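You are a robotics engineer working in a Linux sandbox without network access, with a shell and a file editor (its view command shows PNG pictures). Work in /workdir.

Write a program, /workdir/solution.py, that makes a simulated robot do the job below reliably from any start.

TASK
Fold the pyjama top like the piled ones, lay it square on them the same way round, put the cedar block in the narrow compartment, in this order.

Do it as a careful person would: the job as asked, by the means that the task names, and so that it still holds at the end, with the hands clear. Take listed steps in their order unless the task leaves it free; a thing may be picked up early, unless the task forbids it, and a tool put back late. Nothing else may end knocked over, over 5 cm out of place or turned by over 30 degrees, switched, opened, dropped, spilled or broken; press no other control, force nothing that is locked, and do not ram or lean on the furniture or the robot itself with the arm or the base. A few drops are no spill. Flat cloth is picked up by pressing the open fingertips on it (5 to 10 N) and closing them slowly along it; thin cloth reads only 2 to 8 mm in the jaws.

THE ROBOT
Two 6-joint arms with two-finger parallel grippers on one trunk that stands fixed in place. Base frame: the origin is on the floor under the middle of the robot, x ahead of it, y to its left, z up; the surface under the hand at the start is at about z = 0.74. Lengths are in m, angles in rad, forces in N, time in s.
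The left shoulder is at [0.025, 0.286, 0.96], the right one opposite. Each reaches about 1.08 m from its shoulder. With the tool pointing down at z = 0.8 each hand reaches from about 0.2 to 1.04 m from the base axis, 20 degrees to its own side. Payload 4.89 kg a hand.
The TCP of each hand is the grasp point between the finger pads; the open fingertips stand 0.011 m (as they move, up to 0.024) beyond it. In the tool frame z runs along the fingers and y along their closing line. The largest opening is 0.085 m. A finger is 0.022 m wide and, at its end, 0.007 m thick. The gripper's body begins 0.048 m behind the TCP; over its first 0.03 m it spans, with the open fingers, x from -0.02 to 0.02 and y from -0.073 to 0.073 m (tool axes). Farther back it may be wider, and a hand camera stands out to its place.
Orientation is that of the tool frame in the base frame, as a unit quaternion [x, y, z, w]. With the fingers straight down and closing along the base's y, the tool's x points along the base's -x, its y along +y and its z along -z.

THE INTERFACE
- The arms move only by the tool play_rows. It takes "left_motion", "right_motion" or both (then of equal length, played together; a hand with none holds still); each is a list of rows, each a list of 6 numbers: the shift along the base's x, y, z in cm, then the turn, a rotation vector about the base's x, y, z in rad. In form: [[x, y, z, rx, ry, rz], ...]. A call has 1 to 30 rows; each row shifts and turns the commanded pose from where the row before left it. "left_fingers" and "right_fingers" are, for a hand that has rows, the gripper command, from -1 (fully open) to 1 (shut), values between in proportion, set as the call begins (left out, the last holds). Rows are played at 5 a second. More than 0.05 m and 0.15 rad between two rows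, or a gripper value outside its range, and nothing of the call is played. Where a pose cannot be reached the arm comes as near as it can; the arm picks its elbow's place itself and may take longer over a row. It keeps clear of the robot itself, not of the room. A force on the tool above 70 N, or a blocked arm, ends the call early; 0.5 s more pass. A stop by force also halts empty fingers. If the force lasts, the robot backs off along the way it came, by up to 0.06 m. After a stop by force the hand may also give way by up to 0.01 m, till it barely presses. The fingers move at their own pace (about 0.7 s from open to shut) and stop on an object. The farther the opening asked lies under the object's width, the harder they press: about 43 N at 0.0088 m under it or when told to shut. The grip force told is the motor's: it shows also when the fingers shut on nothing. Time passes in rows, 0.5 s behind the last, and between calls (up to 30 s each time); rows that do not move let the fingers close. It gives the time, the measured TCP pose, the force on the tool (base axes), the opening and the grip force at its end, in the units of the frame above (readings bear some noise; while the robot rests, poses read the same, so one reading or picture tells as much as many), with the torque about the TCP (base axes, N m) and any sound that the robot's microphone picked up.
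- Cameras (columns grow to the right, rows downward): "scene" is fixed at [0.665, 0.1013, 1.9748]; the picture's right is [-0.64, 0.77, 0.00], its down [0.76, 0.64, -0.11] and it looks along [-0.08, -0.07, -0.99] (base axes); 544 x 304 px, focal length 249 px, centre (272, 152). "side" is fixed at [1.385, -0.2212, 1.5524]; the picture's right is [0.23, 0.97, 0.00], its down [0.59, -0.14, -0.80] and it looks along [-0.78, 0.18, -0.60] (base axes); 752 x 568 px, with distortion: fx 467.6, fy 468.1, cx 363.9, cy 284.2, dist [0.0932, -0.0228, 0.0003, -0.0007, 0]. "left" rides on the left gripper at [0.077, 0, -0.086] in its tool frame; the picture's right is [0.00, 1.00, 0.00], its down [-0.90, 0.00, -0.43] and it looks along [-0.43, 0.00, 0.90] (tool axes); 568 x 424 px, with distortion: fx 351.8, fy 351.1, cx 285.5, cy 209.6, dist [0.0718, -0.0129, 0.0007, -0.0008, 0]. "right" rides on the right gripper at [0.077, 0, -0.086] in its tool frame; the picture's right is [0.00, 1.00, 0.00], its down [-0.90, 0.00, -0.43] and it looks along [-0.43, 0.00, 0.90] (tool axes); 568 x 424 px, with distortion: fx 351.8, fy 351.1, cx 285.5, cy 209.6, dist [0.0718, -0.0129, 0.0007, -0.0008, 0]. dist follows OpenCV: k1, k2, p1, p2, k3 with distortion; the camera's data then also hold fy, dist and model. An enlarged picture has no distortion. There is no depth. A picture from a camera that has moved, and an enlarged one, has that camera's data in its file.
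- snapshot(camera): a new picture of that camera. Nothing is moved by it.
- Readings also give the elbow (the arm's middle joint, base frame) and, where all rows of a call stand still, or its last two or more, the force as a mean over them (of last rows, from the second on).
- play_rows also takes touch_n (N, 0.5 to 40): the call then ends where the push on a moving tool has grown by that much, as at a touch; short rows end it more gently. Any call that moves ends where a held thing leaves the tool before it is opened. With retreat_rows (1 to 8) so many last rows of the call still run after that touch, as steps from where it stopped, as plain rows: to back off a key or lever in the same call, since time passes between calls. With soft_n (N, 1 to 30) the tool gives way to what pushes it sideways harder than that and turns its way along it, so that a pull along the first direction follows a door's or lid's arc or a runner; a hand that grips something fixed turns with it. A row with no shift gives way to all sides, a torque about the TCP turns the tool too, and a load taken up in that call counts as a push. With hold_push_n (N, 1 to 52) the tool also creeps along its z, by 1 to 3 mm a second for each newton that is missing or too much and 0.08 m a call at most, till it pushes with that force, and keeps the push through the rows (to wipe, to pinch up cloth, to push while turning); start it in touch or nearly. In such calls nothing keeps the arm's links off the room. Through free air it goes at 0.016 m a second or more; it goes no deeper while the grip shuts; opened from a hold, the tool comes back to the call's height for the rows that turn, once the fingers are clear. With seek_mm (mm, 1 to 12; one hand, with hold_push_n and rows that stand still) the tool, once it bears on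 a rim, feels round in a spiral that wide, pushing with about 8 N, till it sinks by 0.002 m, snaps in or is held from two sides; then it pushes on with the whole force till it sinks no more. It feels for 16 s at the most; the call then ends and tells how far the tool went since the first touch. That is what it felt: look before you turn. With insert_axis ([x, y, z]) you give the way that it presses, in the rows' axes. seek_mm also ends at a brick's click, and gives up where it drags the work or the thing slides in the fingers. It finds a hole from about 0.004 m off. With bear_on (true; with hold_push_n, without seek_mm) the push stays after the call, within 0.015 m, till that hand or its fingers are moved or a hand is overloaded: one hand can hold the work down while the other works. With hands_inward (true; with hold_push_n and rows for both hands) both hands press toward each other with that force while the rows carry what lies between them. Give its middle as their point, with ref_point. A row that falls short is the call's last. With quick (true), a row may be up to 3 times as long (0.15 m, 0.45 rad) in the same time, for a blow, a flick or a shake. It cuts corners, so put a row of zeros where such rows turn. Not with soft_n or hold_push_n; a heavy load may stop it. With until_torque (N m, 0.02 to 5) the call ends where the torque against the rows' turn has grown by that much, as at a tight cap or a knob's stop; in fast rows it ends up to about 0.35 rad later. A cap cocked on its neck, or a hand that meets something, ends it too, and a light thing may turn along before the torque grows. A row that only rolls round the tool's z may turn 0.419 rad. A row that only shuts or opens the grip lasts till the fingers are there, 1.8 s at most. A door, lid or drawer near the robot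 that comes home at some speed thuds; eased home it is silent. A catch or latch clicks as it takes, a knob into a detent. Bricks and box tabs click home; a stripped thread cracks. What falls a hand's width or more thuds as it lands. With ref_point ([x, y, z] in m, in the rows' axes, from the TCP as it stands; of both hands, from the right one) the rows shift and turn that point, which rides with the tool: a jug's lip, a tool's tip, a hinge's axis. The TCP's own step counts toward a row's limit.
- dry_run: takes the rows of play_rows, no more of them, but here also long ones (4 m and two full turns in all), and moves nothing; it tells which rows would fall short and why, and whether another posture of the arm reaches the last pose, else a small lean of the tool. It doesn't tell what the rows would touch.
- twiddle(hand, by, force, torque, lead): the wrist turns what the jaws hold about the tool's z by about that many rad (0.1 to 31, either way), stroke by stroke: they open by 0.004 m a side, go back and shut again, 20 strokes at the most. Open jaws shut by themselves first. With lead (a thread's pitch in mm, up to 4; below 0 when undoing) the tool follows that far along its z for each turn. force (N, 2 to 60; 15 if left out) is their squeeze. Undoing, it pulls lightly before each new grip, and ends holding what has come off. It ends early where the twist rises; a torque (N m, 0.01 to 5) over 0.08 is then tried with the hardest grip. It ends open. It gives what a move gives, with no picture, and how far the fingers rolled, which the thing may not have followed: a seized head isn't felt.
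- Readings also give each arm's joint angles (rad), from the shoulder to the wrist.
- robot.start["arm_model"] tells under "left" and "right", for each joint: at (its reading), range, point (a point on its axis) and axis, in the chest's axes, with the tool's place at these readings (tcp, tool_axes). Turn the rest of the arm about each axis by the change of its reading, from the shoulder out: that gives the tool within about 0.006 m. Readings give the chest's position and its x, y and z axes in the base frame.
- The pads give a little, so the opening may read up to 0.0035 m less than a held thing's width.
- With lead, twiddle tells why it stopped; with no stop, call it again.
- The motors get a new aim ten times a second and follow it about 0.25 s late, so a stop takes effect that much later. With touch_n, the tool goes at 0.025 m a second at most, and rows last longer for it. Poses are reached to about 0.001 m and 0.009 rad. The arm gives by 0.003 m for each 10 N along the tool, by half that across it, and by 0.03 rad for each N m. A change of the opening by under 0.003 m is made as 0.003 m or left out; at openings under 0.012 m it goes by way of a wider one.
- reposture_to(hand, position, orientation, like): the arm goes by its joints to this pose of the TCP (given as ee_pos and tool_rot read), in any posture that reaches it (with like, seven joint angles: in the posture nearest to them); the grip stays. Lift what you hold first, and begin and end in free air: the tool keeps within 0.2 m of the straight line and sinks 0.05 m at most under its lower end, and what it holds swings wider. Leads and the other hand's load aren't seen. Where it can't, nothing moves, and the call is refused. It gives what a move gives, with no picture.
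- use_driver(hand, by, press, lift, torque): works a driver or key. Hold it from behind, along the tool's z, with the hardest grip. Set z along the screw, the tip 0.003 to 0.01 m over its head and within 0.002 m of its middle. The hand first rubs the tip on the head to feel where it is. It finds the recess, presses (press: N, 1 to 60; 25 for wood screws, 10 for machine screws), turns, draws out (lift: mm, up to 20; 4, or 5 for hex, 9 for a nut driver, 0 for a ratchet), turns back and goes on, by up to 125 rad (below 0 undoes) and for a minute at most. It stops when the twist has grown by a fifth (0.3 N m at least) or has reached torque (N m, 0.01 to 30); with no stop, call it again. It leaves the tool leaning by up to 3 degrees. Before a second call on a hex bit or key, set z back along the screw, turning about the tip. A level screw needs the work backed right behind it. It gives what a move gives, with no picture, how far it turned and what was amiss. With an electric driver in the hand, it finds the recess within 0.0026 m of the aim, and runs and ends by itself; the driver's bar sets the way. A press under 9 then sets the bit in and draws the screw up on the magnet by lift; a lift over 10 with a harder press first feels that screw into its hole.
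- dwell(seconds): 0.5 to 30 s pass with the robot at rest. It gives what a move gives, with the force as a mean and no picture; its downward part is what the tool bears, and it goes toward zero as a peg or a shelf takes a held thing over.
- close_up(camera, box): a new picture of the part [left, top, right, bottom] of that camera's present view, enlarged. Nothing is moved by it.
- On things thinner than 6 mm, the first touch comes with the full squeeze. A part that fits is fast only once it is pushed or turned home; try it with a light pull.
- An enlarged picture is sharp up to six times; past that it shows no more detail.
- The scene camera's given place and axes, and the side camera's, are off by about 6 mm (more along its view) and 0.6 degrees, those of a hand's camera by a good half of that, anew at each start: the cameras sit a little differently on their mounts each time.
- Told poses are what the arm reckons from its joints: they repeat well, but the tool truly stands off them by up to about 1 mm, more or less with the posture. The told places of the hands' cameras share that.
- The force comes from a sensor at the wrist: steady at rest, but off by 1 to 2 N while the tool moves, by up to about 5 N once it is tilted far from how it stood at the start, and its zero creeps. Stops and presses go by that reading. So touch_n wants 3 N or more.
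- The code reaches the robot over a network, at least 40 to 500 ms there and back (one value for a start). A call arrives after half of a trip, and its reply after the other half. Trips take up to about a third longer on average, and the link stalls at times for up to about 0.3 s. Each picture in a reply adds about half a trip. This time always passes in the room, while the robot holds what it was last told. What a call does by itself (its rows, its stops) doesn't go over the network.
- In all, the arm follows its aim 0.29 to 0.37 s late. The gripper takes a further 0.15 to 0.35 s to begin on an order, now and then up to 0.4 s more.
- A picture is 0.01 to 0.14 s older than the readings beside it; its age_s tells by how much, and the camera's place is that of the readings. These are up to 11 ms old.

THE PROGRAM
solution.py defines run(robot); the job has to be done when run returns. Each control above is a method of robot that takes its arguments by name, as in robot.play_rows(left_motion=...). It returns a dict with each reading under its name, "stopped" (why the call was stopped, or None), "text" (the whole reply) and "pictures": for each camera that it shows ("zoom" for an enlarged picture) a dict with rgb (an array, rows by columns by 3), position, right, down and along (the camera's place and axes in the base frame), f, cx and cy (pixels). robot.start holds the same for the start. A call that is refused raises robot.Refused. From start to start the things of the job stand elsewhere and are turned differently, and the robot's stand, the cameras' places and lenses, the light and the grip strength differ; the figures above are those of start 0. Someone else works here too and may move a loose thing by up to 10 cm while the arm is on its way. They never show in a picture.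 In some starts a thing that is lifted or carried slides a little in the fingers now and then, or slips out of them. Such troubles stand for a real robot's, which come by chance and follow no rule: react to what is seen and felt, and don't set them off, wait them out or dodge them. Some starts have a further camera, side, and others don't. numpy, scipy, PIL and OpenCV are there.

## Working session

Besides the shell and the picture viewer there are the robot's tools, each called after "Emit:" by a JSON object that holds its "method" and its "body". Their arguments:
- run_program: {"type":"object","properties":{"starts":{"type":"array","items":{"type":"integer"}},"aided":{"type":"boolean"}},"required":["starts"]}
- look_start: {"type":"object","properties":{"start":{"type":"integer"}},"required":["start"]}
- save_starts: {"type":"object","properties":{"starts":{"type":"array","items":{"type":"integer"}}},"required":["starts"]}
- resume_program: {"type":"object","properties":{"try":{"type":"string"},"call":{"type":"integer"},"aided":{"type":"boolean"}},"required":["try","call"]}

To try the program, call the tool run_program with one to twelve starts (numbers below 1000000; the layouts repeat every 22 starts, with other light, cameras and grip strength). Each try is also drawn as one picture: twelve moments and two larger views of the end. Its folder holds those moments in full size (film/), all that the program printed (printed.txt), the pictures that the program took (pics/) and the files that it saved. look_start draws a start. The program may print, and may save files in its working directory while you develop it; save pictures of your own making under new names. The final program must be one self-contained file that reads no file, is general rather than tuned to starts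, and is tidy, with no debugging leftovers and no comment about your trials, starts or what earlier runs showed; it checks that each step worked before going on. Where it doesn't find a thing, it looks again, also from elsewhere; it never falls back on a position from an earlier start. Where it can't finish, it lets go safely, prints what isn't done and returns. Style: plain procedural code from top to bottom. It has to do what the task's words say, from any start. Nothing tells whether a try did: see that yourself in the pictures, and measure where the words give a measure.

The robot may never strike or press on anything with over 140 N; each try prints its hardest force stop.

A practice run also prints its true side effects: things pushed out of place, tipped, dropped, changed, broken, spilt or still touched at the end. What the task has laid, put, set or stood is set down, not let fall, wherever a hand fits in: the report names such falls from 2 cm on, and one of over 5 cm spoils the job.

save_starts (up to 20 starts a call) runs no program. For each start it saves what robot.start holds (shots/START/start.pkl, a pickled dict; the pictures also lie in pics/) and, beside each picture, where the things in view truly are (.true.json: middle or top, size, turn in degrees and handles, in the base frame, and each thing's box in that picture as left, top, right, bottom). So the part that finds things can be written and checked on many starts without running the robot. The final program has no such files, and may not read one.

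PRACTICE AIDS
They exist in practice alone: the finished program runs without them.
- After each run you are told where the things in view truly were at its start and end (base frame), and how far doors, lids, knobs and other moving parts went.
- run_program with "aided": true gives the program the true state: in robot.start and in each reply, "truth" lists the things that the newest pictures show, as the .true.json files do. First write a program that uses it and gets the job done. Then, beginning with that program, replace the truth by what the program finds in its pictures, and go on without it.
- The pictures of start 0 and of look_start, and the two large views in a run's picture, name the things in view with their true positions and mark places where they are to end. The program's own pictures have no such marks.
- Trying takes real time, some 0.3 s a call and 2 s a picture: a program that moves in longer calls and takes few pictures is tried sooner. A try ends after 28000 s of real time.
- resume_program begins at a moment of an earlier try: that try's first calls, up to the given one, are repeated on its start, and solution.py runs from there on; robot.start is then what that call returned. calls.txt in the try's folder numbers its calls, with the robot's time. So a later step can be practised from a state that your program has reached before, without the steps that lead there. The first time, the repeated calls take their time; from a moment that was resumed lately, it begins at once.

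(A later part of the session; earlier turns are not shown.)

```bash
cd /workdir; ls; ls runs | tail -20; wc -l src/*; cat runs/016_start15/log.txt | head -150
```

```text
dev
pics
runs
shots
solution.py
src
start0
010_start2
011_start2
012_start2
013_start2
014_start2
015_start0
015_start1
015_start11
015_start12
015_start15
015_start2
015_start3
015_start4
015_start5
015_start7
015_start8
015_start9
016_start11
016_start15
016_start5
   80 src/10_head.py
  213 src/20_arm.py
  184 src/30_cam.py
  164 src/40_find.py
  124 src/50_shape.py
  161 src/55_hold.py
  182 src/60_spread.py
   91 src/70_fold.py
  171 src/75_stack.py
  118 src/80_block.py
   19 src/90_run.py
   78 src/95_dbg.py
 1585 total
[   9   5.7] {'table': (array([ 0.751 , -0.016 , -1.5708]), array([1.22, 0.77])), 'tray': (array([0.918 , 0.3395, 0.0655]), array([0.3574, 0.2309])), 'top': (array([ 0.7401, -0.4924, -1.124 ]), array([0.2276, 0.1732])), 'block': (array([ 0.9168,  0.5231, -1.1978]), array([0.0787, 0.0651]))}
[  27  18.6] left camera: 330 points agree on its mount
[  27  18.6] mount left [ 0.2833 -2.9556  0.3584  2.4648 -2.5938  1.5398] 513 241
[  27  18.6] right camera: 160 points agree on its mount
[  27  18.6] mount right [ 2.9079 -2.5371 -0.2211  6.9415 -3.6935 -4.8622] 411 34
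[  31  22.2] fit [0.8994 0.3354 0.0705] [0.0007 0.0011 0.0017]
[  33  23.9] fit [0.9424 0.3365 0.0842] [0.0013 0.0046 0.0105]
[  33  23.9] tray [0.8994 0.3354 0.0705] 94.03818764100086 pile [0.9424 0.3365 0.0842] 94.82308026261234 (array([ 0.059, -0.011]), 0.002676)
[  33  23.9] grips [0.04, 0.034] 0.06681834703510184 {'left': array([ 0.4345, -0.245 ,  0.74  ,  0.    ,  0.    , -0.    ]), 'right': array([ 0.7205, -0.334 ,  0.74  ,  0.    ,  0.    , -0.    ])}
[  34  23.9] grips [0.035, 0.04, 0.034] 0.06023260162833291 {'left': array([ 0.4345,  0.045 ,  0.74  ,  0.    ,  0.    , -0.    ]), 'right': array([ 0.7205,  0.134 ,  0.74  ,  0.    ,  0.    , -0.    ])}
[  34  23.9] grips [0.034] 0.045999999999999985 {'left': array([ 0.4275, -0.03  ,  0.742 , -1.5708, -0.    , -0.    ]), 'right': array([ 0.4275, -0.17  ,  0.742 ,  1.5708,  0.    , -0.    ])}
[  34  23.9] grips [0.04, 0.034] 0.06681834703510184 {'left': array([ 0.4345, -0.245 ,  0.74  ,  0.    ,  0.    , -0.    ]), 'right': array([ 0.7205, -0.334 ,  0.74  ,  0.    ,  0.    , -0.    ])}
[  34  23.9] grips [0.035, 0.04, 0.034] 0.06023260162833291 {'left': array([ 0.4345,  0.045 ,  0.74  ,  0.    ,  0.    , -0.    ]), 'right': array([ 0.7205,  0.134 ,  0.74  ,  0.    ,  0.    , -0.    ])}
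[  34  23.9] grips [0.034] 0.045999999999999985 {'left': array([ 0.4275, -0.03  ,  0.742 , -1.5708, -0.    , -0.    ]), 'right': array([ 0.4275, -0.17  ,  0.742 ,  1.5708,  0.    , -0.    ])}
[  34  23.9] grips [0.04, 0.034] 0.06681834703510184 {'left': array([ 0.4345, -0.245 ,  0.74  ,  0.    ,  0.    , -0.    ]), 'right': array([ 0.7205, -0.334 ,  0.74  ,  0.    ,  0.    , -0.    ])}
[  34  23.9] grips [0.035, 0.04, 0.034] 0.06023260162833291 {'left': array([ 0.4345,  0.045 ,  0.74  ,  0.    ,  0.    , -0.    ]), 'right': array([ 0.7205,  0.134 ,  0.74  ,  0.    ,  0.    , -0.    ])}
[  34  23.9] grips [0.034] 0.045999999999999985 {'left': array([ 0.4275, -0.03  ,  0.742 , -1.5708, -0.    , -0.    ]), 'right': array([ 0.4275, -0.17  ,  0.742 ,  1.5708,  0.    , -0.    ])}
[  34  23.9] grips [0.039, 0.034] 0.05639884856219979 {'left': array([ 0.4857, -0.2786,  0.74  ,  0.15  ,  0.    , -0.    ]), 'right': array([ 0.7818, -0.3239,  0.74  ,  0.15  ,  0.    , -0.    ])}
[  34  23.9] grips [0.039, 0.025, 0.039, 0.034] 0.04892650129209927 {'left': array([ 0.7118,  0.1389,  0.74  ,  0.15  ,  0.    , -0.    ]), 'right': array([ 0.4424,  0.0081,  0.74  ,  0.15  ,  0.    , -0.    ])}
[  34  23.9] grips [0.034] 0.045999999999999985 {'left': array([ 0.4466, -0.0671,  0.742 , -1.4208, -0.    , -0.    ]), 'right': array([ 0.4676, -0.2055,  0.742 ,  1.7208,  0.    ,  0.    ])}
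[  34  23.9] bed options 4 0.1277356192636485
[  34  23.9] beds [ 0.8625 -0.075   3.2916] [ 0.625   0.075  -1.5708]
[  34  23.9] [{'centre': [0.898, 0.337, 0.751], 'size': [0.22, 0.33, 0.022], 'yaw': 94.0, 'tilt': 0, 'foot_top_z': [0.74, 0.762]}] [{'centre': [0.942, 0.336, 0.777], 'size': [0.189, 0.229, 0.021], 'yaw': 95.0, 'tilt': 0, 'foot_top_z': [0.767, 0.788]}, {'centre': [0.929, 0.34, 0.756], 'size': [0.189, 0.229, 0.021], 'yaw': 92.0, 'tilt': 0, 'foot_top_z': [0.744, 0.768]}]
[  40  27.9] 0.0 0 0.01 0.05x 0.09x 0.13x 0.16. 0.19. 0.23. 0.26. 0.29. 0.32.
[  42  27.9] 0.0 0 0.12 0.05x 0.09. 0.13. 0.16. 0.19. 0.23. 0.26. 0.29. 0.32.
[  43  27.9] 0.0 0 0.3 0.05x 0.09. 0.13. 0.16. 0.19. 0.23. 0.26. 0.29. 0.32.
[  44  27.9] 0.0 0.25 0.01 0.06x 0.00x 0.05x 0.09x 0.12x 0.16. 0.19. 0.22. 0.25.
[  46  27.9] 0.0 0.25 0.12 0.06x 0.00x 0.05x 0.09. 0.12. 0.16. 0.19. 0.22. 0.25.
[  47  27.9] 0.0 0.25 0.3 0.06x 0.00x 0.05x 0.09. 0.12. 0.16. 0.19. 0.22. 0.25.
[  47  27.9] right hand would fall short: row 1 (row 1: the arm would meet the robot's body; short by 0.235 m and 0.908 rad; no clear posture reaches the last pose from here; it does with the tool turned by [0.0, 0.524, 0.0] rad about the base axes)
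[  48  27.9] right hand would fall short: row 1 (row 1: the arm would meet the robot's body; short by 0.202 m and 0.785 rad; no clear posture reaches the last pose from here; it does with the tool turned by [-0.332, 0.367, -0.175] rad about the base axes)
[  48  27.9] right hand would fall short: row 1 (row 1: the arm would meet the robot's body; short by 0.145 m and 0.576 rad; no clear posture reaches the last pose from here; it does with the tool turned by [0.0, 0.262, 0.0] rad about the base axes)
[  48  27.9] right hand would fall short: row 1 (row 1: the arm would meet the robot's body; short by 0.134 m and 0.541 rad; no clear posture reaches the last pose from here; it does with the tool turned by [-0.157, 0.192, -0.087] rad about the base axes)
[  48  27.9] right hand would fall short: row 1 (row 1: the arm would meet the robot's body; short by 0.123 m and 0.489 rad; another posture of the arm reaches the last pose)
[  48  27.9] right hand would fall short: row 1 (row 1: the arm would meet the robot's body; short by 0.105 m and 0.419 rad; another posture of the arm reaches the last pose)
[  48  27.9] right hand would fall short: row 1 (row 1: the arm would meet the robot's body; short by 0.076 m and 0.314 rad; no clear posture reaches the last pose from here; it does with the tool turned by [0.0, -0.262, 0.0] rad about the base axes)
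[  48  27.9] every row is in reach
[  49  27.9] every row is in reach
[  49  27.9] 0.0 0.5 0.01 0.11x 0.10x 0.06x 0.01x 0.05x 0.09x 0.13x 0.16. 0.19.
[  50  27.9] 0.0 0.5 0.12 0.11x 0.10x 0.06x 0.01x 0.05x 0.09x 0.13. 0.16. 0.19.
[  52  27.9] 0.0 0.5 0.3 0.11x 0.10x 0.06x 0.01x 0.05x 0.09. 0.13. 0.16. 0.19.
[  53  27.9] 0.55 0 0.01 0.05x 0.09x 0.13x 0.16. 0.19. 0.23. 0.26. 0.29. 0.32.
[  54  27.9] 0.55 0 0.12 0.05x 0.09. 0.13. 0.16. 0.19. 0.23. 0.26. 0.29. 0.32.
[  56  27.9] 0.55 0 0.3 0.05. 0.09. 0.13. 0.16. 0.19. 0.23. 0.26. 0.29. 0.32.
[  57  27.9] 0.55 0.25 0.01 0.02x 0.03x 0.07x 0.10x 0.14x 0.17. 0.20. 0.23. 0.27.
[  58  27.9] 0.55 0.25 0.12 0.02x 0.03x 0.07x 0.10. 0.14. 0.17. 0.20. 0.23. 0.27.
[  59  27.9] 0.55 0.25 0.3 0.02. 0.03. 0.07. 0.10. 0.14. 0.17. 0.20. 0.23. 0.27.
[  61  27.9] 0.55 0.5 0.01 0.09x 0.03x 0.02x 0.06x 0.09x 0.13x 0.16x 0.19. 0.22.
[  62  27.9] 0.55 0.5 0.12 0.09x 0.03x 0.02x 0.06x 0.09x 0.13. 0.16. 0.19. 0.22.
[  64  27.9] 0.55 0.5 0.3 0.09x 0.03. 0.02. 0.06. 0.09. 0.13. 0.16. 0.19. 0.22.
[  65  27.9] 1.0 0 0.01 0.05x 0.09x 0.13x 0.16x 0.19. 0.23. 0.26. 0.29. 0.32.
[  67  27.9] 1.0 0 0.12 0.05x 0.09. 0.13. 0.16. 0.19. 0.23. 0.26. 0.29. 0.32.
[  68  27.9] 1.0 0 0.3 0.05. 0.09. 0.13. 0.16. 0.19. 0.23. 0.26. 0.29. 0.32.
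[  69  27.9] 1.0 0.25 0.01 0.02x 0.06x 0.09x 0.13x 0.16x 0.19x 0.23. 0.26. 0.29.
[  71  27.9] 1.0 0.25 0.12 0.02x 0.06x 0.09. 0.13. 0.16. 0.19. 0.23. 0.26. 0.29.
[  72  27.9] 1.0 0.25 0.3 0.02. 0.06. 0.09. 0.13. 0.16. 0.19. 0.23. 0.26. 0.29.
[  74  27.9] 1.0 0.5 0.01 0.02x 0.05x 0.08x 0.12x 0.15x 0.18x 0.21x 0.24. 0.27.
[  75  27.9] 1.0 0.5 0.12 0.02x 0.05x 0.08x 0.12. 0.15. 0.18. 0.21. 0.24. 0.27.
[  76  27.9] 1.0 0.5 0.3 0.02. 0.05. 0.08. 0.12. 0.15. 0.18. 0.21. 0.24. 0.27.
[  79  46.1] fit [0.8993 0.3358 0.0692] [0.0006 0.001  0.0017]
[  79  46.1] grips [0.034] 0.04999999999999996 {'left': array([ 0.6392, -0.0359,  0.745 , -1.4208, -0.    , -0.    ]), 'right': array([ 0.6607, -0.1783,  0.745 ,  1.7208,  0.    ,  0.    ])}
[  79  46.1] tray place (0.03371681469282042, array([0.6798, 0.3206, 0.0692])) [0.8993 0.3358 0.0692]
[  81  47.4] fit [0.8991 0.3356 0.0677] [0.0007 0.001  0.0017]
[  87  55.1] rim l z11.4 w6.1 F[-2.9, -0.3, 0.9]
[ 102  65.4] slid l z11.4 w6.1 F[1.6, 1.0, 0.4]
[ 107  71.2] fit [0.6812 0.3238 0.0778] [0.0005 0.0007 0.0013]
[ 108  72.4] fit [0.6811 0.3233 0.0767] [0.0005 0.0007 0.0014]
[ 110  74.2] fit [0.7282 0.3249 0.0837] [0.0015 0.0028 0.01  ]
[ 110  74.2] tray [0.6811 0.3233 0.0767] 94.39486304195691 pile [0.7282 0.3249 0.0837] 94.79563543800833 (array([ 0.0549, -0.009 ]), 0.0027159999999999997)
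[ 110  74.2] [{'centre': [0.68, 0.325, 0.751], 'size': [0.22, 0.33, 0.022], 'yaw': 94.0, 'tilt': 0, 'foot_top_z': [0.74, 0.762]}] [{'centre': [0.724, 0.325, 0.777], 'size': [0.189, 0.229, 0.021], 'yaw': 95.0, 'tilt': 0, 'foot_top_z': [0.767, 0.788]}, {'centre': [0.711, 0.328, 0.756], 'size': [0.189, 0.229, 0.021], 'yaw': 93.0, 'tilt': 0, 'foot_top_z': [0.744, 0.768]}]
[ 112  76.0] fit [0.6811 0.3237 0.077 ] [0.0005 0.0007 0.0014]
[ 117  84.1] rim l z11.0 w6.1 F[-1.2, 0.7, -0.1]
[ 130  94.4] slid l z11.1 w6.1 F[-2.6, 0.8, 0.5]
[ 135 100.2] fit [0.9023 0.3364 0.0746] [0.0007 0.0011 0.0017]
[ 136 101.4] fit [0.9021 0.3368 0.0748] [0.0007 0.0011 0.0018]
[ 138 103.2] fit [0.9456 0.3379 0.0864] [0.0015 0.0049 0.0108]
[ 138 103.2] tray [0.9021 0.3368 0.0748] 94.28607229055307 pile [0.9456 0.3379 0.0864] 94.95210064501774 (array([ 0.0593, -0.0107]), 0.002568)
[ 138 103.2] [{'centre': [0.902, 0.338, 0.751], 'size': [0.22, 0.33, 0.022], 'yaw': 94.0, 'tilt': 0, 'foot_top_z': [0.74, 0.762]}] [{'centre': [0.945, 0.338, 0.777], 'size': [0.189, 0.229, 0.021], 'yaw': 95.0, 'tilt': 0, 'foot_top_z': [0.767, 0.788]}, {'centre': [0.932, 0.341, 0.756], 'size': [0.189, 0.229, 0.021], 'yaw': 93.0, 'tilt': 0, 'foot_top_z': [0.744, 0.768]}]
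[ 140 104.8] fit [0.9024 0.3368 0.0754] [0.0007 0.0011 0.0017]
[ 142 107.8] block [ 0.9073  0.5159 -1.212 ] [0.0714 0.0407]
[ 145 111.9] block [ 0.9057  0.5138 -1.212 ] [0.0747 0.0391]
[ 150 118.3] block l z4.0 w38.0 F[-0.9, 0.6, 0.2]
[ 151 119.7] block l z41.6 w38.0 F[-0.6, -0.2, -1.5]
[ 157 126.2] set True l z4.3 w38.0 F[0.4, 1.2, 0.7]
[ 161 132.6] fit [0.9026 0.3368 0.0751] [0.0007 0.0011 0.0018]
[ 164 135.5] block [0.9083 0.5146 0.0831] [0.0727 0.0387]
[ 166 138.9] block [0.9074 0.5162 0.0768] [0.0724 0.0431]
[ 170 145.1] block l z-1.5 w69.9 F[-1.5, 0.4, 0.0]
[ 171 146.4] block l z35.9 w69.9 F[-0.1, 0.8, -0.2]
[ 178 154.2] set True l z4.8 w69.9 F[-0.7, 1.3, 1.5]
[ 181 158.4] block [ 0.782   0.3245 -1.494 ] [0.0732 0.0419]
```

```bash
cd /workdir; cat src/10_head.py src/20_arm.py src/30_cam.py
```

```text
"""Fold the pyjama top, lay it on the pile and put the cedar block in the narrow compartment.

A hand's pose is the array [x, y, z, yaw, tilt_x, tilt_y]: the place of its fingertips, its turn
about the vertical, and its lean as a level rotation vector. A frame on the table is [x, y, angle].
"""
import itertools

import cv2
import numpy as np
from scipy import ndimage
from scipy.optimize import least_squares
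from scipy.spatial.transform import Rotation

HANDS = ("left", "right")
SIDE = {"left": 1.0, "right": -1.0}
OTHER = {"left": "right", "right": "left"}
TABLE_Z = 0.74
TIP = 0.026             # the shut fingertips stand this far beyond the TCP
OPEN = 0.085
RAISED = np.array([0, 0, 0.11, 0, 0, 0])
DOWN = Rotation.from_quat([0, 1, 0, 0])

state = {}              # the robot, its last reading and what has been found out so far


class Failed(Exception):
    """A step did not work."""


def say(text):
    print(f"{state['reading']['time']:6.1f} s  {text}")


# ---------------------------------------------------------------- plane geometry

def unit(v):
    v = np.asarray(v, float)
    return v / np.maximum(np.linalg.norm(v, axis=-1, keepdims=True), 1e-9)


def heading(v):
    return np.arctan2(v[1], v[0])


def direction(angle):
    return np.stack([np.cos(angle), np.sin(angle)], -1)


def wrap(angle, period=2 * np.pi):
    return (angle + period / 2) % period - period / 2


def to_table(frame, points):
    """Points given in a frame, as table coordinates."""
    c, s = np.cos(frame[2]), np.sin(frame[2])
    return np.asarray(points, float) @ np.array([[c, s], [-s, c]]) + frame[:2]


def to_frame(frame, points):
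    c, s = np.cos(frame[2]), np.sin(frame[2])
    return (np.asarray(points, float) - frame[:2]) @ np.array([[c, -s], [s, c]])


def at_height(points, z):
    points = np.asarray(points, float)
    return np.concatenate([points, np.full(points.shape[:-1] + (1,), z)], -1)


def rectangle(x0, x1, y0, y1):
    return np.array([[x0, y0], [x1, y0], [x1, y1], [x0, y1]], float)


def along_line(corners, spacing, closed=False):
    """Evenly spaced points on a polyline."""
    corners = np.vstack([corners, corners[:1]]) if closed else np.asarray(corners, float)
    run = np.r_[0, np.cumsum(np.linalg.norm(np.diff(corners, axis=0), axis=1))]
    at = np.linspace(0, run[-1], max(2, int(round(run[-1] / spacing)) + 1))
    points = np.stack([np.interp(at, run, c) for c in corners.T], -1)
    return points[:-1] if closed else points


# ---------------------------------------------------------------- the arms' geometry

UPPER_ARM, FOREARM, WRIST_SIDE, WRIST_LINK, TOOL_LENGTH = 0.425, 0.392, 0.127, 0.1, 0.242
FULL_STRETCH, WRIST_TURN = 0.795, 2.92


def shoulder(hand):
    return np.array([0.06, 0.42 * SIDE[hand], 0.96])


def nearer_hand(point):
    return min(HANDS, key=lambda h: np.linalg.norm(point[:2] - shoulder(h)[:2]))


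def pose(xy, height, yaw=0.0, tilt=(0.0, 0.0)):
    """The pose with the fingertips that high over a point of the table."""
    return np.array([xy[0], xy[1], TABLE_Z + height, yaw, tilt[0], tilt[1]], float)


def pointing(way, angle):
    """The tilt that swings the fingers by an angle from straight down toward a level direction."""
    return angle * np.array([way[1], -way[0]])


def orientation(poses):
    poses = np.asarray(poses, float)
    turn = Rotation.from_rotvec(poses[..., 3:4] * [0, 0, 1.0])
    return Rotation.from_rotvec(at_height(poses[..., 4:], 0.0)) * turn * DOWN


def measured_pose(hand):
    rotation = Rotation.from_quat(state["reading"][hand + "_tool_rot"])
    axis = rotation.apply([0, 0, 1.0])
    tilt = pointing(unit(axis[:2]), np.arccos(np.clip(-axis[2], -1, 1)))
    turn = Rotation.from_rotvec([*tilt, 0]).inv() * rotation * DOWN.inv()
    tip = np.asarray(state["reading"][hand + "_ee_pos"]) + TIP * axis
    found = np.r_[tip, turn.as_rotvec()[2], tilt]
    bearing = wrist_points(hand, found[None])[3][0]
    found[3] = bearing + wrap(found[3] - bearing)
    return found


def wrist_points(hand, poses):
    """The wrist's three joints, from the tool inward, and the bearing of the arm's plane."""
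    axis = orientation(poses).apply([0, 0, 1.0])
    outer = poses[:, :3] - (TIP + TOOL_LENGTH) * axis
    offset = outer - shoulder(hand)
    radius = np.maximum(np.hypot(offset[:, 0], offset[:, 1]), WRIST_SIDE)
    bearing = np.arctan2(offset[:, 1], offset[:, 0]) + SIDE[hand] * np.arcsin(WRIST_SIDE / radius)
    normal = at_height(direction(bearing + np.pi / 2), 0.0)
    middle = outer - WRIST_LINK * unit(np.cross(axis, normal))
    return outer, middle, middle + SIDE[hand] * WRIST_SIDE * normal, bearing


def stretch(hand, poses):
    return np.linalg.norm(wrist_points(hand, poses)[2] - shoulder(hand), axis=1)


def lean_to_reach(hand, poses):
    """The poses, each leaning outward no more than it must to be reached."""
    poses = np.array(poses, float)
    outward = unit(poses[:, :2] - shoulder(hand)[:2])
    for _ in range(110):
        short = stretch(hand, poses) > FULL_STRETCH
        if not short.any():
            break
        poses[short, 4:] += 0.01 * outward[short, ::-1] * [1, -1]
    return poses


def spare_reach(hand, xy, height, lean):
    """How much farther the arm could stretch when it puts its fingertips there at that lean."""
    radius = np.linalg.norm(np.asarray(xy) - shoulder(hand)[:2], axis=-1)
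    length = TIP + TOOL_LENGTH
    out = np.sqrt(np.maximum(radius ** 2 - WRIST_SIDE ** 2, 0))
    out = out - length * np.sin(lean) - WRIST_LINK * np.cos(lean)
    up = TABLE_Z + height + length * np.cos(lean) - WRIST_LINK * np.sin(lean) - shoulder(hand)[2]
    return np.minimum(FULL_STRETCH - np.hypot(out, up), radius - 0.27)


def arm_spheres(hand, poses):
    """Spheres that cover the arm in each pose: centres (pose, sphere, 3) and radii."""
    outer, middle, inner, _ = wrist_points(hand, poses)
    span = inner - shoulder(hand)
    length = np.clip(np.linalg.norm(span, axis=1, keepdims=True), 0.1, UPPER_ARM + FOREARM - 1e-4)
    foot = (UPPER_ARM ** 2 - FOREARM ** 2 + length ** 2) / (2 * length)
    up = unit([0, 0, 1.0] - unit(span) * unit(span)[:, 2:])
    elbow = shoulder(hand) + foot * unit(span) + np.sqrt(UPPER_ARM ** 2 - foot ** 2) * up
    beside = unit(middle - inner) * 0.135
    tool = np.array([[0, 0, 0.01, 0.025], [0, 0.03, -0.02, 0.022], [0, -0.03, -0.02, 0.022],
                     [0, 0.045, -0.06, 0.028], [0, -0.045, -0.06, 0.028], [0.08, 0, -0.09, 0.035]]
                    + [[0, 0, -z, 0.047] for z in np.arange(0.09, 0.30, 0.04)])
    axes = orientation(poses).as_matrix()
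    tcp = poses[:, :3] - TIP * axes[:, :, 2]
    centres, radii = [tcp[:, None] + np.einsum("pij,sj->psi", axes, tool[:, :3])], list(tool[:, 3])
    for a, b, last, count, radius in ((outer, middle, 1.4, 4, 0.047), (middle, inner, 1.2, 4, 0.05),
                                      (inner, elbow, 1.0, 9, 0.055), (elbow, elbow + beside, 1.0, 3, 0.07)):
        centres.append(a[:, None] + np.linspace(0, last, count)[:, None] * (b - a)[:, None])
        radii += [radius] * count
    return np.concatenate(centres, 1), np.array(radii)


def arm_gap(paths):
    """The least distance between the two arms along their paths; a hand with none stands still."""
    (a, ra), (b, rb) = (arm_spheres(h, paths[h] if h in paths else measured_pose(h)[None]) for h in HANDS)
    return (np.linalg.norm(a[:, :, None] - b[:, None], axis=-1) - ra[:, None] - rb).min()


def sample_paths(waypoints, step=0.045, turn=0.13):
    """Poses one row apart along each hand's waypoints, the first and the last included."""
    paths = {h: [lean_to_reach(h, w[:1])] for h, w in waypoints.items()}
    for k in range(1, len(next(iter(waypoints.values())))):
        share = np.linspace(0, 1, 41)[:, None]
        fine = {h: lean_to_reach(h, w[k - 1] + share * (w[k] - w[k - 1])) for h, w in waypoints.items()}
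        steps = np.array([np.diff(f, axis=0) for f in fine.values()])
        angle = np.linalg.norm(steps[..., 3:], axis=-1)
        cost = np.maximum((np.linalg.norm(steps[..., :3], axis=-1) + TIP * angle) / step, angle / turn)
        run = np.r_[0, np.cumsum(cost.max(0) + 1e-6)]
        at = np.linspace(0, run[-1], int(np.ceil(run[-1])) + 1)[1:]
        for h, f in fine.items():
            paths[h].append(np.stack([np.interp(at, run, c) for c in f.T], -1))
    return {h: np.vstack(p) for h, p in paths.items()}


def ease(waypoints):
    """The smallest margin, in metres, that the waypoints leave in reach, wrist turn and clearance."""
    paths = sample_paths(waypoints, step=0.06, turn=0.3)
    margins = [arm_gap(paths)] if len(paths) == 2 else []
    for hand, path in paths.items():
        twist = np.abs(path[:, 3] - wrist_points(hand, path)[3]).max()
        margins += [0.2 * (WRIST_TURN - twist), 10 * (FULL_STRETCH + 0.01 - stretch(hand, path).max())]
    return min(margins)


# ---------------------------------------------------------------- moving

def opening(hand):
    return state["reading"][hand + "_grip_width"]


def holds_cloth(hand):
    return state["shut"][hand] and opening(hand) > 0.0007


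def play(rows, fingers=None, **options):
    for hand in rows:
        options[hand + "_motion"] = np.asarray(rows[hand], float).tolist()
        if fingers and hand in fingers:
            options[hand + "_fingers"] = float(np.clip(1 - 2 * fingers[hand] / OPEN, -1, 1))
            state["shut"][hand] = fingers[hand] == 0
    state["reading"] = state["robot"].play_rows(**options)
    return state["reading"]["stopped"]


def hold_still(hands, rows=1, fingers=None, **options):
    return play({h: np.zeros((rows, 6)) for h in hands}, fingers, **options)


def move(goals, step=0.045, turn=0.13, fingers=None, **options):
    """Take each hand through its list of poses. Only a touch that was asked for may stop it."""
    waypoints = {h: np.vstack([measured_pose(h), g]) for h, g in goals.items()}
    paths = sample_paths(waypoints, step, turn)
    if arm_gap({h: p[1:] for h, p in paths.items()}) < min(-0.012, arm_gap({}) - 0.002):
        raise Failed("the arms would meet")
    rows = {}
    for hand, path in paths.items():
        path[0] = waypoints[hand][0]
        rotations = orientation(path)
        tcp = path[:, :3] - TIP * rotations.apply([0, 0, 1.0])
        rows[hand] = np.hstack([100 * np.diff(tcp, axis=0), (rotations[1:] * rotations[:-1].inv()).as_rotvec()])
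    for first in range(0, len(rows[hand]), 30):
        stopped = play({h: r[first:first + 30] for h, r in rows.items()}, fingers, **options)
        if stopped and "touch_n" in options and "as was asked" in stopped:
            return True
        if stopped:
            raise Failed(stopped)
    if max(np.linalg.norm(measured_pose(h)[:3] - p[-1, :3]) for h, p in paths.items()) > 0.02:
        raise Failed("a hand fell short of its goal")
    return False


def shifted(hand, x=0.0, y=0.0, z=0.0):
    return measured_pose(hand) + [x, y, z, 0, 0, 0]


def rest_pose(hand):
    return pose((0.38, 0.5 * SIDE[hand]), 0.4)


def travel(goals, fingers=None):
    """Bring empty hands to poses in free air, in an order in which the arms keep apart."""
    now = {h: measured_pose(h) for h in HANDS}
    rest = {h: rest_pose(h) for h in HANDS}
    final = {h: goals.get(h, now[h]) for h in HANDS}
    idle = {h: goals.get(h, rest[h]) for h in HANDS}
    routes = [[final], [idle]]
    for hand in HANDS:
        other = OTHER[hand]
        routes += [[{hand: idle[hand], other: now[other]}, idle],
                   [{hand: now[hand], other: rest[other]}, {hand: idle[hand], other: rest[other]}, idle]]
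    routes.append([rest, idle])
    best, best_gap = None, -1.0
    for route in routes:
        paths = sample_paths({h: np.array([now[h]] + [leg[h] for leg in route]) for h in HANDS}, 0.06, 0.3)
        gap = arm_gap(paths)
        if gap > best_gap + 0.005:
            best, best_gap = route, gap
        if gap > 0.03:
            break
    moving = [h for h in HANDS if h in goals or any(leg[h] is not now[h] for leg in best)]
    move({h: [leg[h] for leg in best] for h in moving}, fingers=fingers)


# ---------------------------------------------------------------- cameras

MAP_CELL = 0.002
MAP_ORIGIN = np.array([0.05, -0.95])
MAP_SHAPE = (660, 950)
# What one open finger hides from its hand's camera, in that camera's normalised coordinates.
FINGER_SHADE = np.array([[0.31, 0.13], [0.47, 0.13], [0.56, 0.18], [0.68, 0.33], [0.9, 0.46],
                         [0.9, 0.7], [0.44, 0.7], [0.29, 0.29]])


def mounted(picture, correction):
    """A hand camera's place and axes (columns: right, down, along) after a correction of its mount."""
    axes = np.stack([picture["right"], picture["down"], picture["along"]], 1)
    return picture["position"] + axes @ correction[:3], axes @ Rotation.from_rotvec(correction[3:]).as_matrix()


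def camera_of(picture):
    return mounted(picture, state["mounts"].get(picture["camera"], np.zeros(6)))


def lens_of(picture):
    matrix = np.array([[picture["f"], 0, picture["cx"] - 0.5],
                       [0, picture.get("fy", picture["f"]), picture["cy"] - 0.5], [0, 0, 1.0]])
    return matrix, np.asarray(picture.get("dist", np.zeros(5)), float)


def project(picture, points):
    """Pixel coordinates of points in the base frame."""
    place, axes = camera_of(picture)
    local = (np.asarray(points, np.float32) - place.astype(np.float32)) @ axes.astype(np.float32)
    depth = np.maximum(local[..., 2], 1e-3)
    x, y = local[..., 0] / depth, local[..., 1] / depth
    matrix, (k1, k2, p1, p2, k3) = lens_of(picture)
    r2 = np.minimum(x * x + y * y, 2.0)
    gain = 1 + r2 * (k1 + r2 * (k2 + r2 * k3))
    x, y = x * gain + 2 * p1 * x * y + p2 * (r2 + 2 * x * x), y * gain + 2 * p2 * x * y + p1 * (r2 + 2 * y * y)
    return np.stack([matrix[0, 0] * x + matrix[0, 2], matrix[1, 1] * y + matrix[1, 2]], -1).astype(np.float32)


def sight_lines(picture, pixels):
    """Unit directions, in the camera's own axes, of the rays through pixels."""
    flat = cv2.undistortPoints(np.asarray(pixels, np.float64).reshape(-1, 1, 2), *lens_of(picture))
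    return unit(at_height(flat[:, 0], 1.0))


def tagged(picture, camera):
    """The picture with its camera's name and a mask of the pixels that the robot does not hide."""
    picture = dict(picture, camera=camera)
    height, width = picture["rgb"].shape[:2]
    place, axes = camera_of(picture)
    pixels = np.stack(np.meshgrid(np.arange(1.5, width, 4), np.arange(1.5, height, 4)), -1)
    rays = sight_lines(picture, pixels) @ axes.T
    hidden = np.zeros(len(rays), bool)
    for hand in set(HANDS) - {camera}:
        centres, radii = arm_spheres(hand, measured_pose(hand)[None])
        offsets = centres[0] - place
        tangent = np.sqrt(np.maximum((offsets ** 2).sum(1) - (radii + 0.012) ** 2, 1e-6))
        hidden |= (rays @ offsets.T > tangent).any(1)
    clear = cv2.resize((~hidden).reshape(pixels.shape[:2]).astype(np.uint8), (width, height))
    for mirror in (1, -1) if camera in HANDS else ():
        shade = FINGER_SHADE * [mirror, 1] * picture["f"] + [picture["cx"], picture["cy"]]
        cv2.fillPoly(clear, [shade.astype(np.int32)], 0)
    picture["clear"] = clear
    return picture


def snapshot(camera):
    return tagged(state["robot"].snapshot(camera=camera)["pictures"][camera], camera)


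def view_pose(hand, target, distance, turn=0.0, slant=0.1):
    """The pose from which a hand's camera has a point in the middle of its unhidden view.

    The line of sight is turned from the arm's bearing and slants from the vertical, more so if it must."""
    yaw = heading(target[:2] - shoulder(hand)[:2]) + turn
    ahead = direction(yaw)
    for slant in np.arange(slant, 0.9, 0.03):
        view = np.r_[0, 0, 0, yaw, pointing(ahead, slant - 0.235)]
        camera = np.asarray(target) - distance * np.r_[np.sin(slant) * ahead, -np.cos(slant)]
        view[:3] = camera + orientation(view).apply([-0.077, 0, 0.086 + TIP])
        if stretch(hand, view[None])[0] < FULL_STRETCH or abs(turn) > 0.8:
            break
    return view


def look_at(target, distance, turn=0.0):
    """A picture of a point from above, by the nearer hand."""
    hand = nearer_hand(target)
    travel({hand: view_pose(hand, target, distance, turn)}, {hand: OPEN})
    return snapshot(hand)


def map_points():
    return MAP_ORIGIN + MAP_CELL * np.stack(np.indices(MAP_SHAPE), -1)


def map_cells(points):
    return (np.asarray(points) - MAP_ORIGIN) / MAP_CELL


def map_values(image, points):
    cells = np.moveaxis(map_cells(points), -1, 0)
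    return ndimage.map_coordinates(image, cells, order=1, mode="nearest", output=float)


def map_polygon(corners):
    mask = np.zeros(MAP_SHAPE, np.uint8)
    cv2.fillPoly(mask, [np.round(16 * map_cells(corners)[:, ::-1]).astype(np.int32)], 1, shift=4)
    return mask > 0


def signed_distance(mask):
    """Distance to the mask's outline in metres: positive inside, negative outside."""
    inside, outside = (cv2.distanceTransform(m.astype(np.uint8), cv2.DIST_L2, cv2.DIST_MASK_PRECISE)
                       for m in (mask, ~mask))
    return MAP_CELL * (inside - outside + np.where(mask, -0.5, 0.5))


def rectified(picture, points):
    """The picture's colours at a grid of points in the base frame, and where it shows them."""
    pixels = project(picture, points)
    colours = cv2.remap(picture["rgb"], pixels, None, cv2.INTER_LINEAR, borderMode=cv2.BORDER_REPLICATE)
    return colours.astype(np.float32), cv2.remap(picture["clear"], pixels, None, cv2.INTER_NEAREST) > 0


def tints(colours, camera):
    """Redness and yellowness, as log ratios of channels, over those of the table in that camera."""
    logs = np.log(colours + 4.0)
    ratios = np.stack([logs[..., 0] - logs[..., 1], logs[..., 1] - logs[..., 2]], -1)
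    return ratios - state["table_tint"].get(camera, 0.0)


def top_view(pictures, z=TABLE_Z + 0.002):
    """The pictures blended into maps of the level z: redness, yellowness, brightness and coverage."""
    points = at_height(map_points(), z).astype(np.float32)
    total, weights = np.zeros(MAP_SHAPE + (3,), np.float32), np.zeros(MAP_SHAPE, np.float32)
    for picture in pictures:
        colours, shown = rectified(picture, points)
        offset = points - camera_of(picture)[0].astype(np.float32)
        steep = offset[..., 2] ** 2 / (offset ** 2).sum(-1)
        inset = cv2.distanceTransform(shown.astype(np.uint8), cv2.DIST_L2, 3)
        weight = np.minimum(inset / 10, 1) * steep ** 8
        green = colours[..., 1] / np.median(picture["rgb"][::4, ::4, 1][picture["clear"][::4, ::4] > 0])
        total += weight[..., None] * np.dstack([tints(colours, picture["camera"]), green])
        weights += weight
    red, yellow, bright = np.moveaxis(total / np.maximum(weights, 1e-12)[..., None], -1, 0)
    return {"red": red, "yellow": yellow, "bright": bright, "seen": weights > 1e-9}


def calibrate(hand, pictures):
    """Correct the hand camera's mount so that the rays to points seen in several pictures meet."""
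    sift = cv2.SIFT_create(nfeatures=900, contrastThreshold=0.012)
    features = []
    for picture in pictures:
        clear = cv2.erode(picture["clear"], np.ones((15, 15), np.uint8))
        keys, descriptors = sift.detectAndCompute(cv2.cvtColor(picture["rgb"], cv2.COLOR_RGB2GRAY), clear)
        if len(keys) > 10:
            features.append((picture, sight_lines(picture, [k.pt for k in keys]), descriptors))
    pairs = []
    for (first, rays_a, a), (second, rays_b, b) in itertools.combinations(features, 2):
        matches = [m for m, n in cv2.BFMatcher().knnMatch(a, b, k=2) if m.distance < 0.8 * n.distance]
        if matches:
            pairs.append((first, second, rays_a[[m.queryIdx for m in matches]], rays_b[[m.trainIdx for m in matches]]))
    if not pairs:
        return

    def misses(correction):
        gaps = []
        for first, second, rays_a, rays_b in pairs:
            (place_a, axes_a), (place_b, axes_b) = mounted(first, correction), mounted(second, correction)
            gaps.append(unit(np.cross(rays_a @ axes_a.T, rays_b @ axes_b.T)) @ (place_b - place_a))
        return np.concatenate(gaps)

    correction, spread = np.zeros(6), np.repeat([0.003, 0.005], 3)
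    for scale in (0.006, 0.003, 0.0015, 0.001, 0.001):
        weight = np.exp(-0.5 * (misses(correction) / (1.5 * scale)) ** 2) / (2 * scale)
        correction = least_squares(lambda c: np.r_[weight * misses(c), c / spread], correction, x_scale=spread).x
    agreeing = int((np.abs(misses(correction)) < 0.0012).sum())
    if agreeing >= 30:
        state["mounts"][hand] = correction
    say(f"{hand} camera: {agreeing} points agree on its mount")
    dbg('mount', hand, correction * 1000, len(misses(correction)), (np.abs(misses(0*correction)) < 0.0012).sum()) #DBG
```

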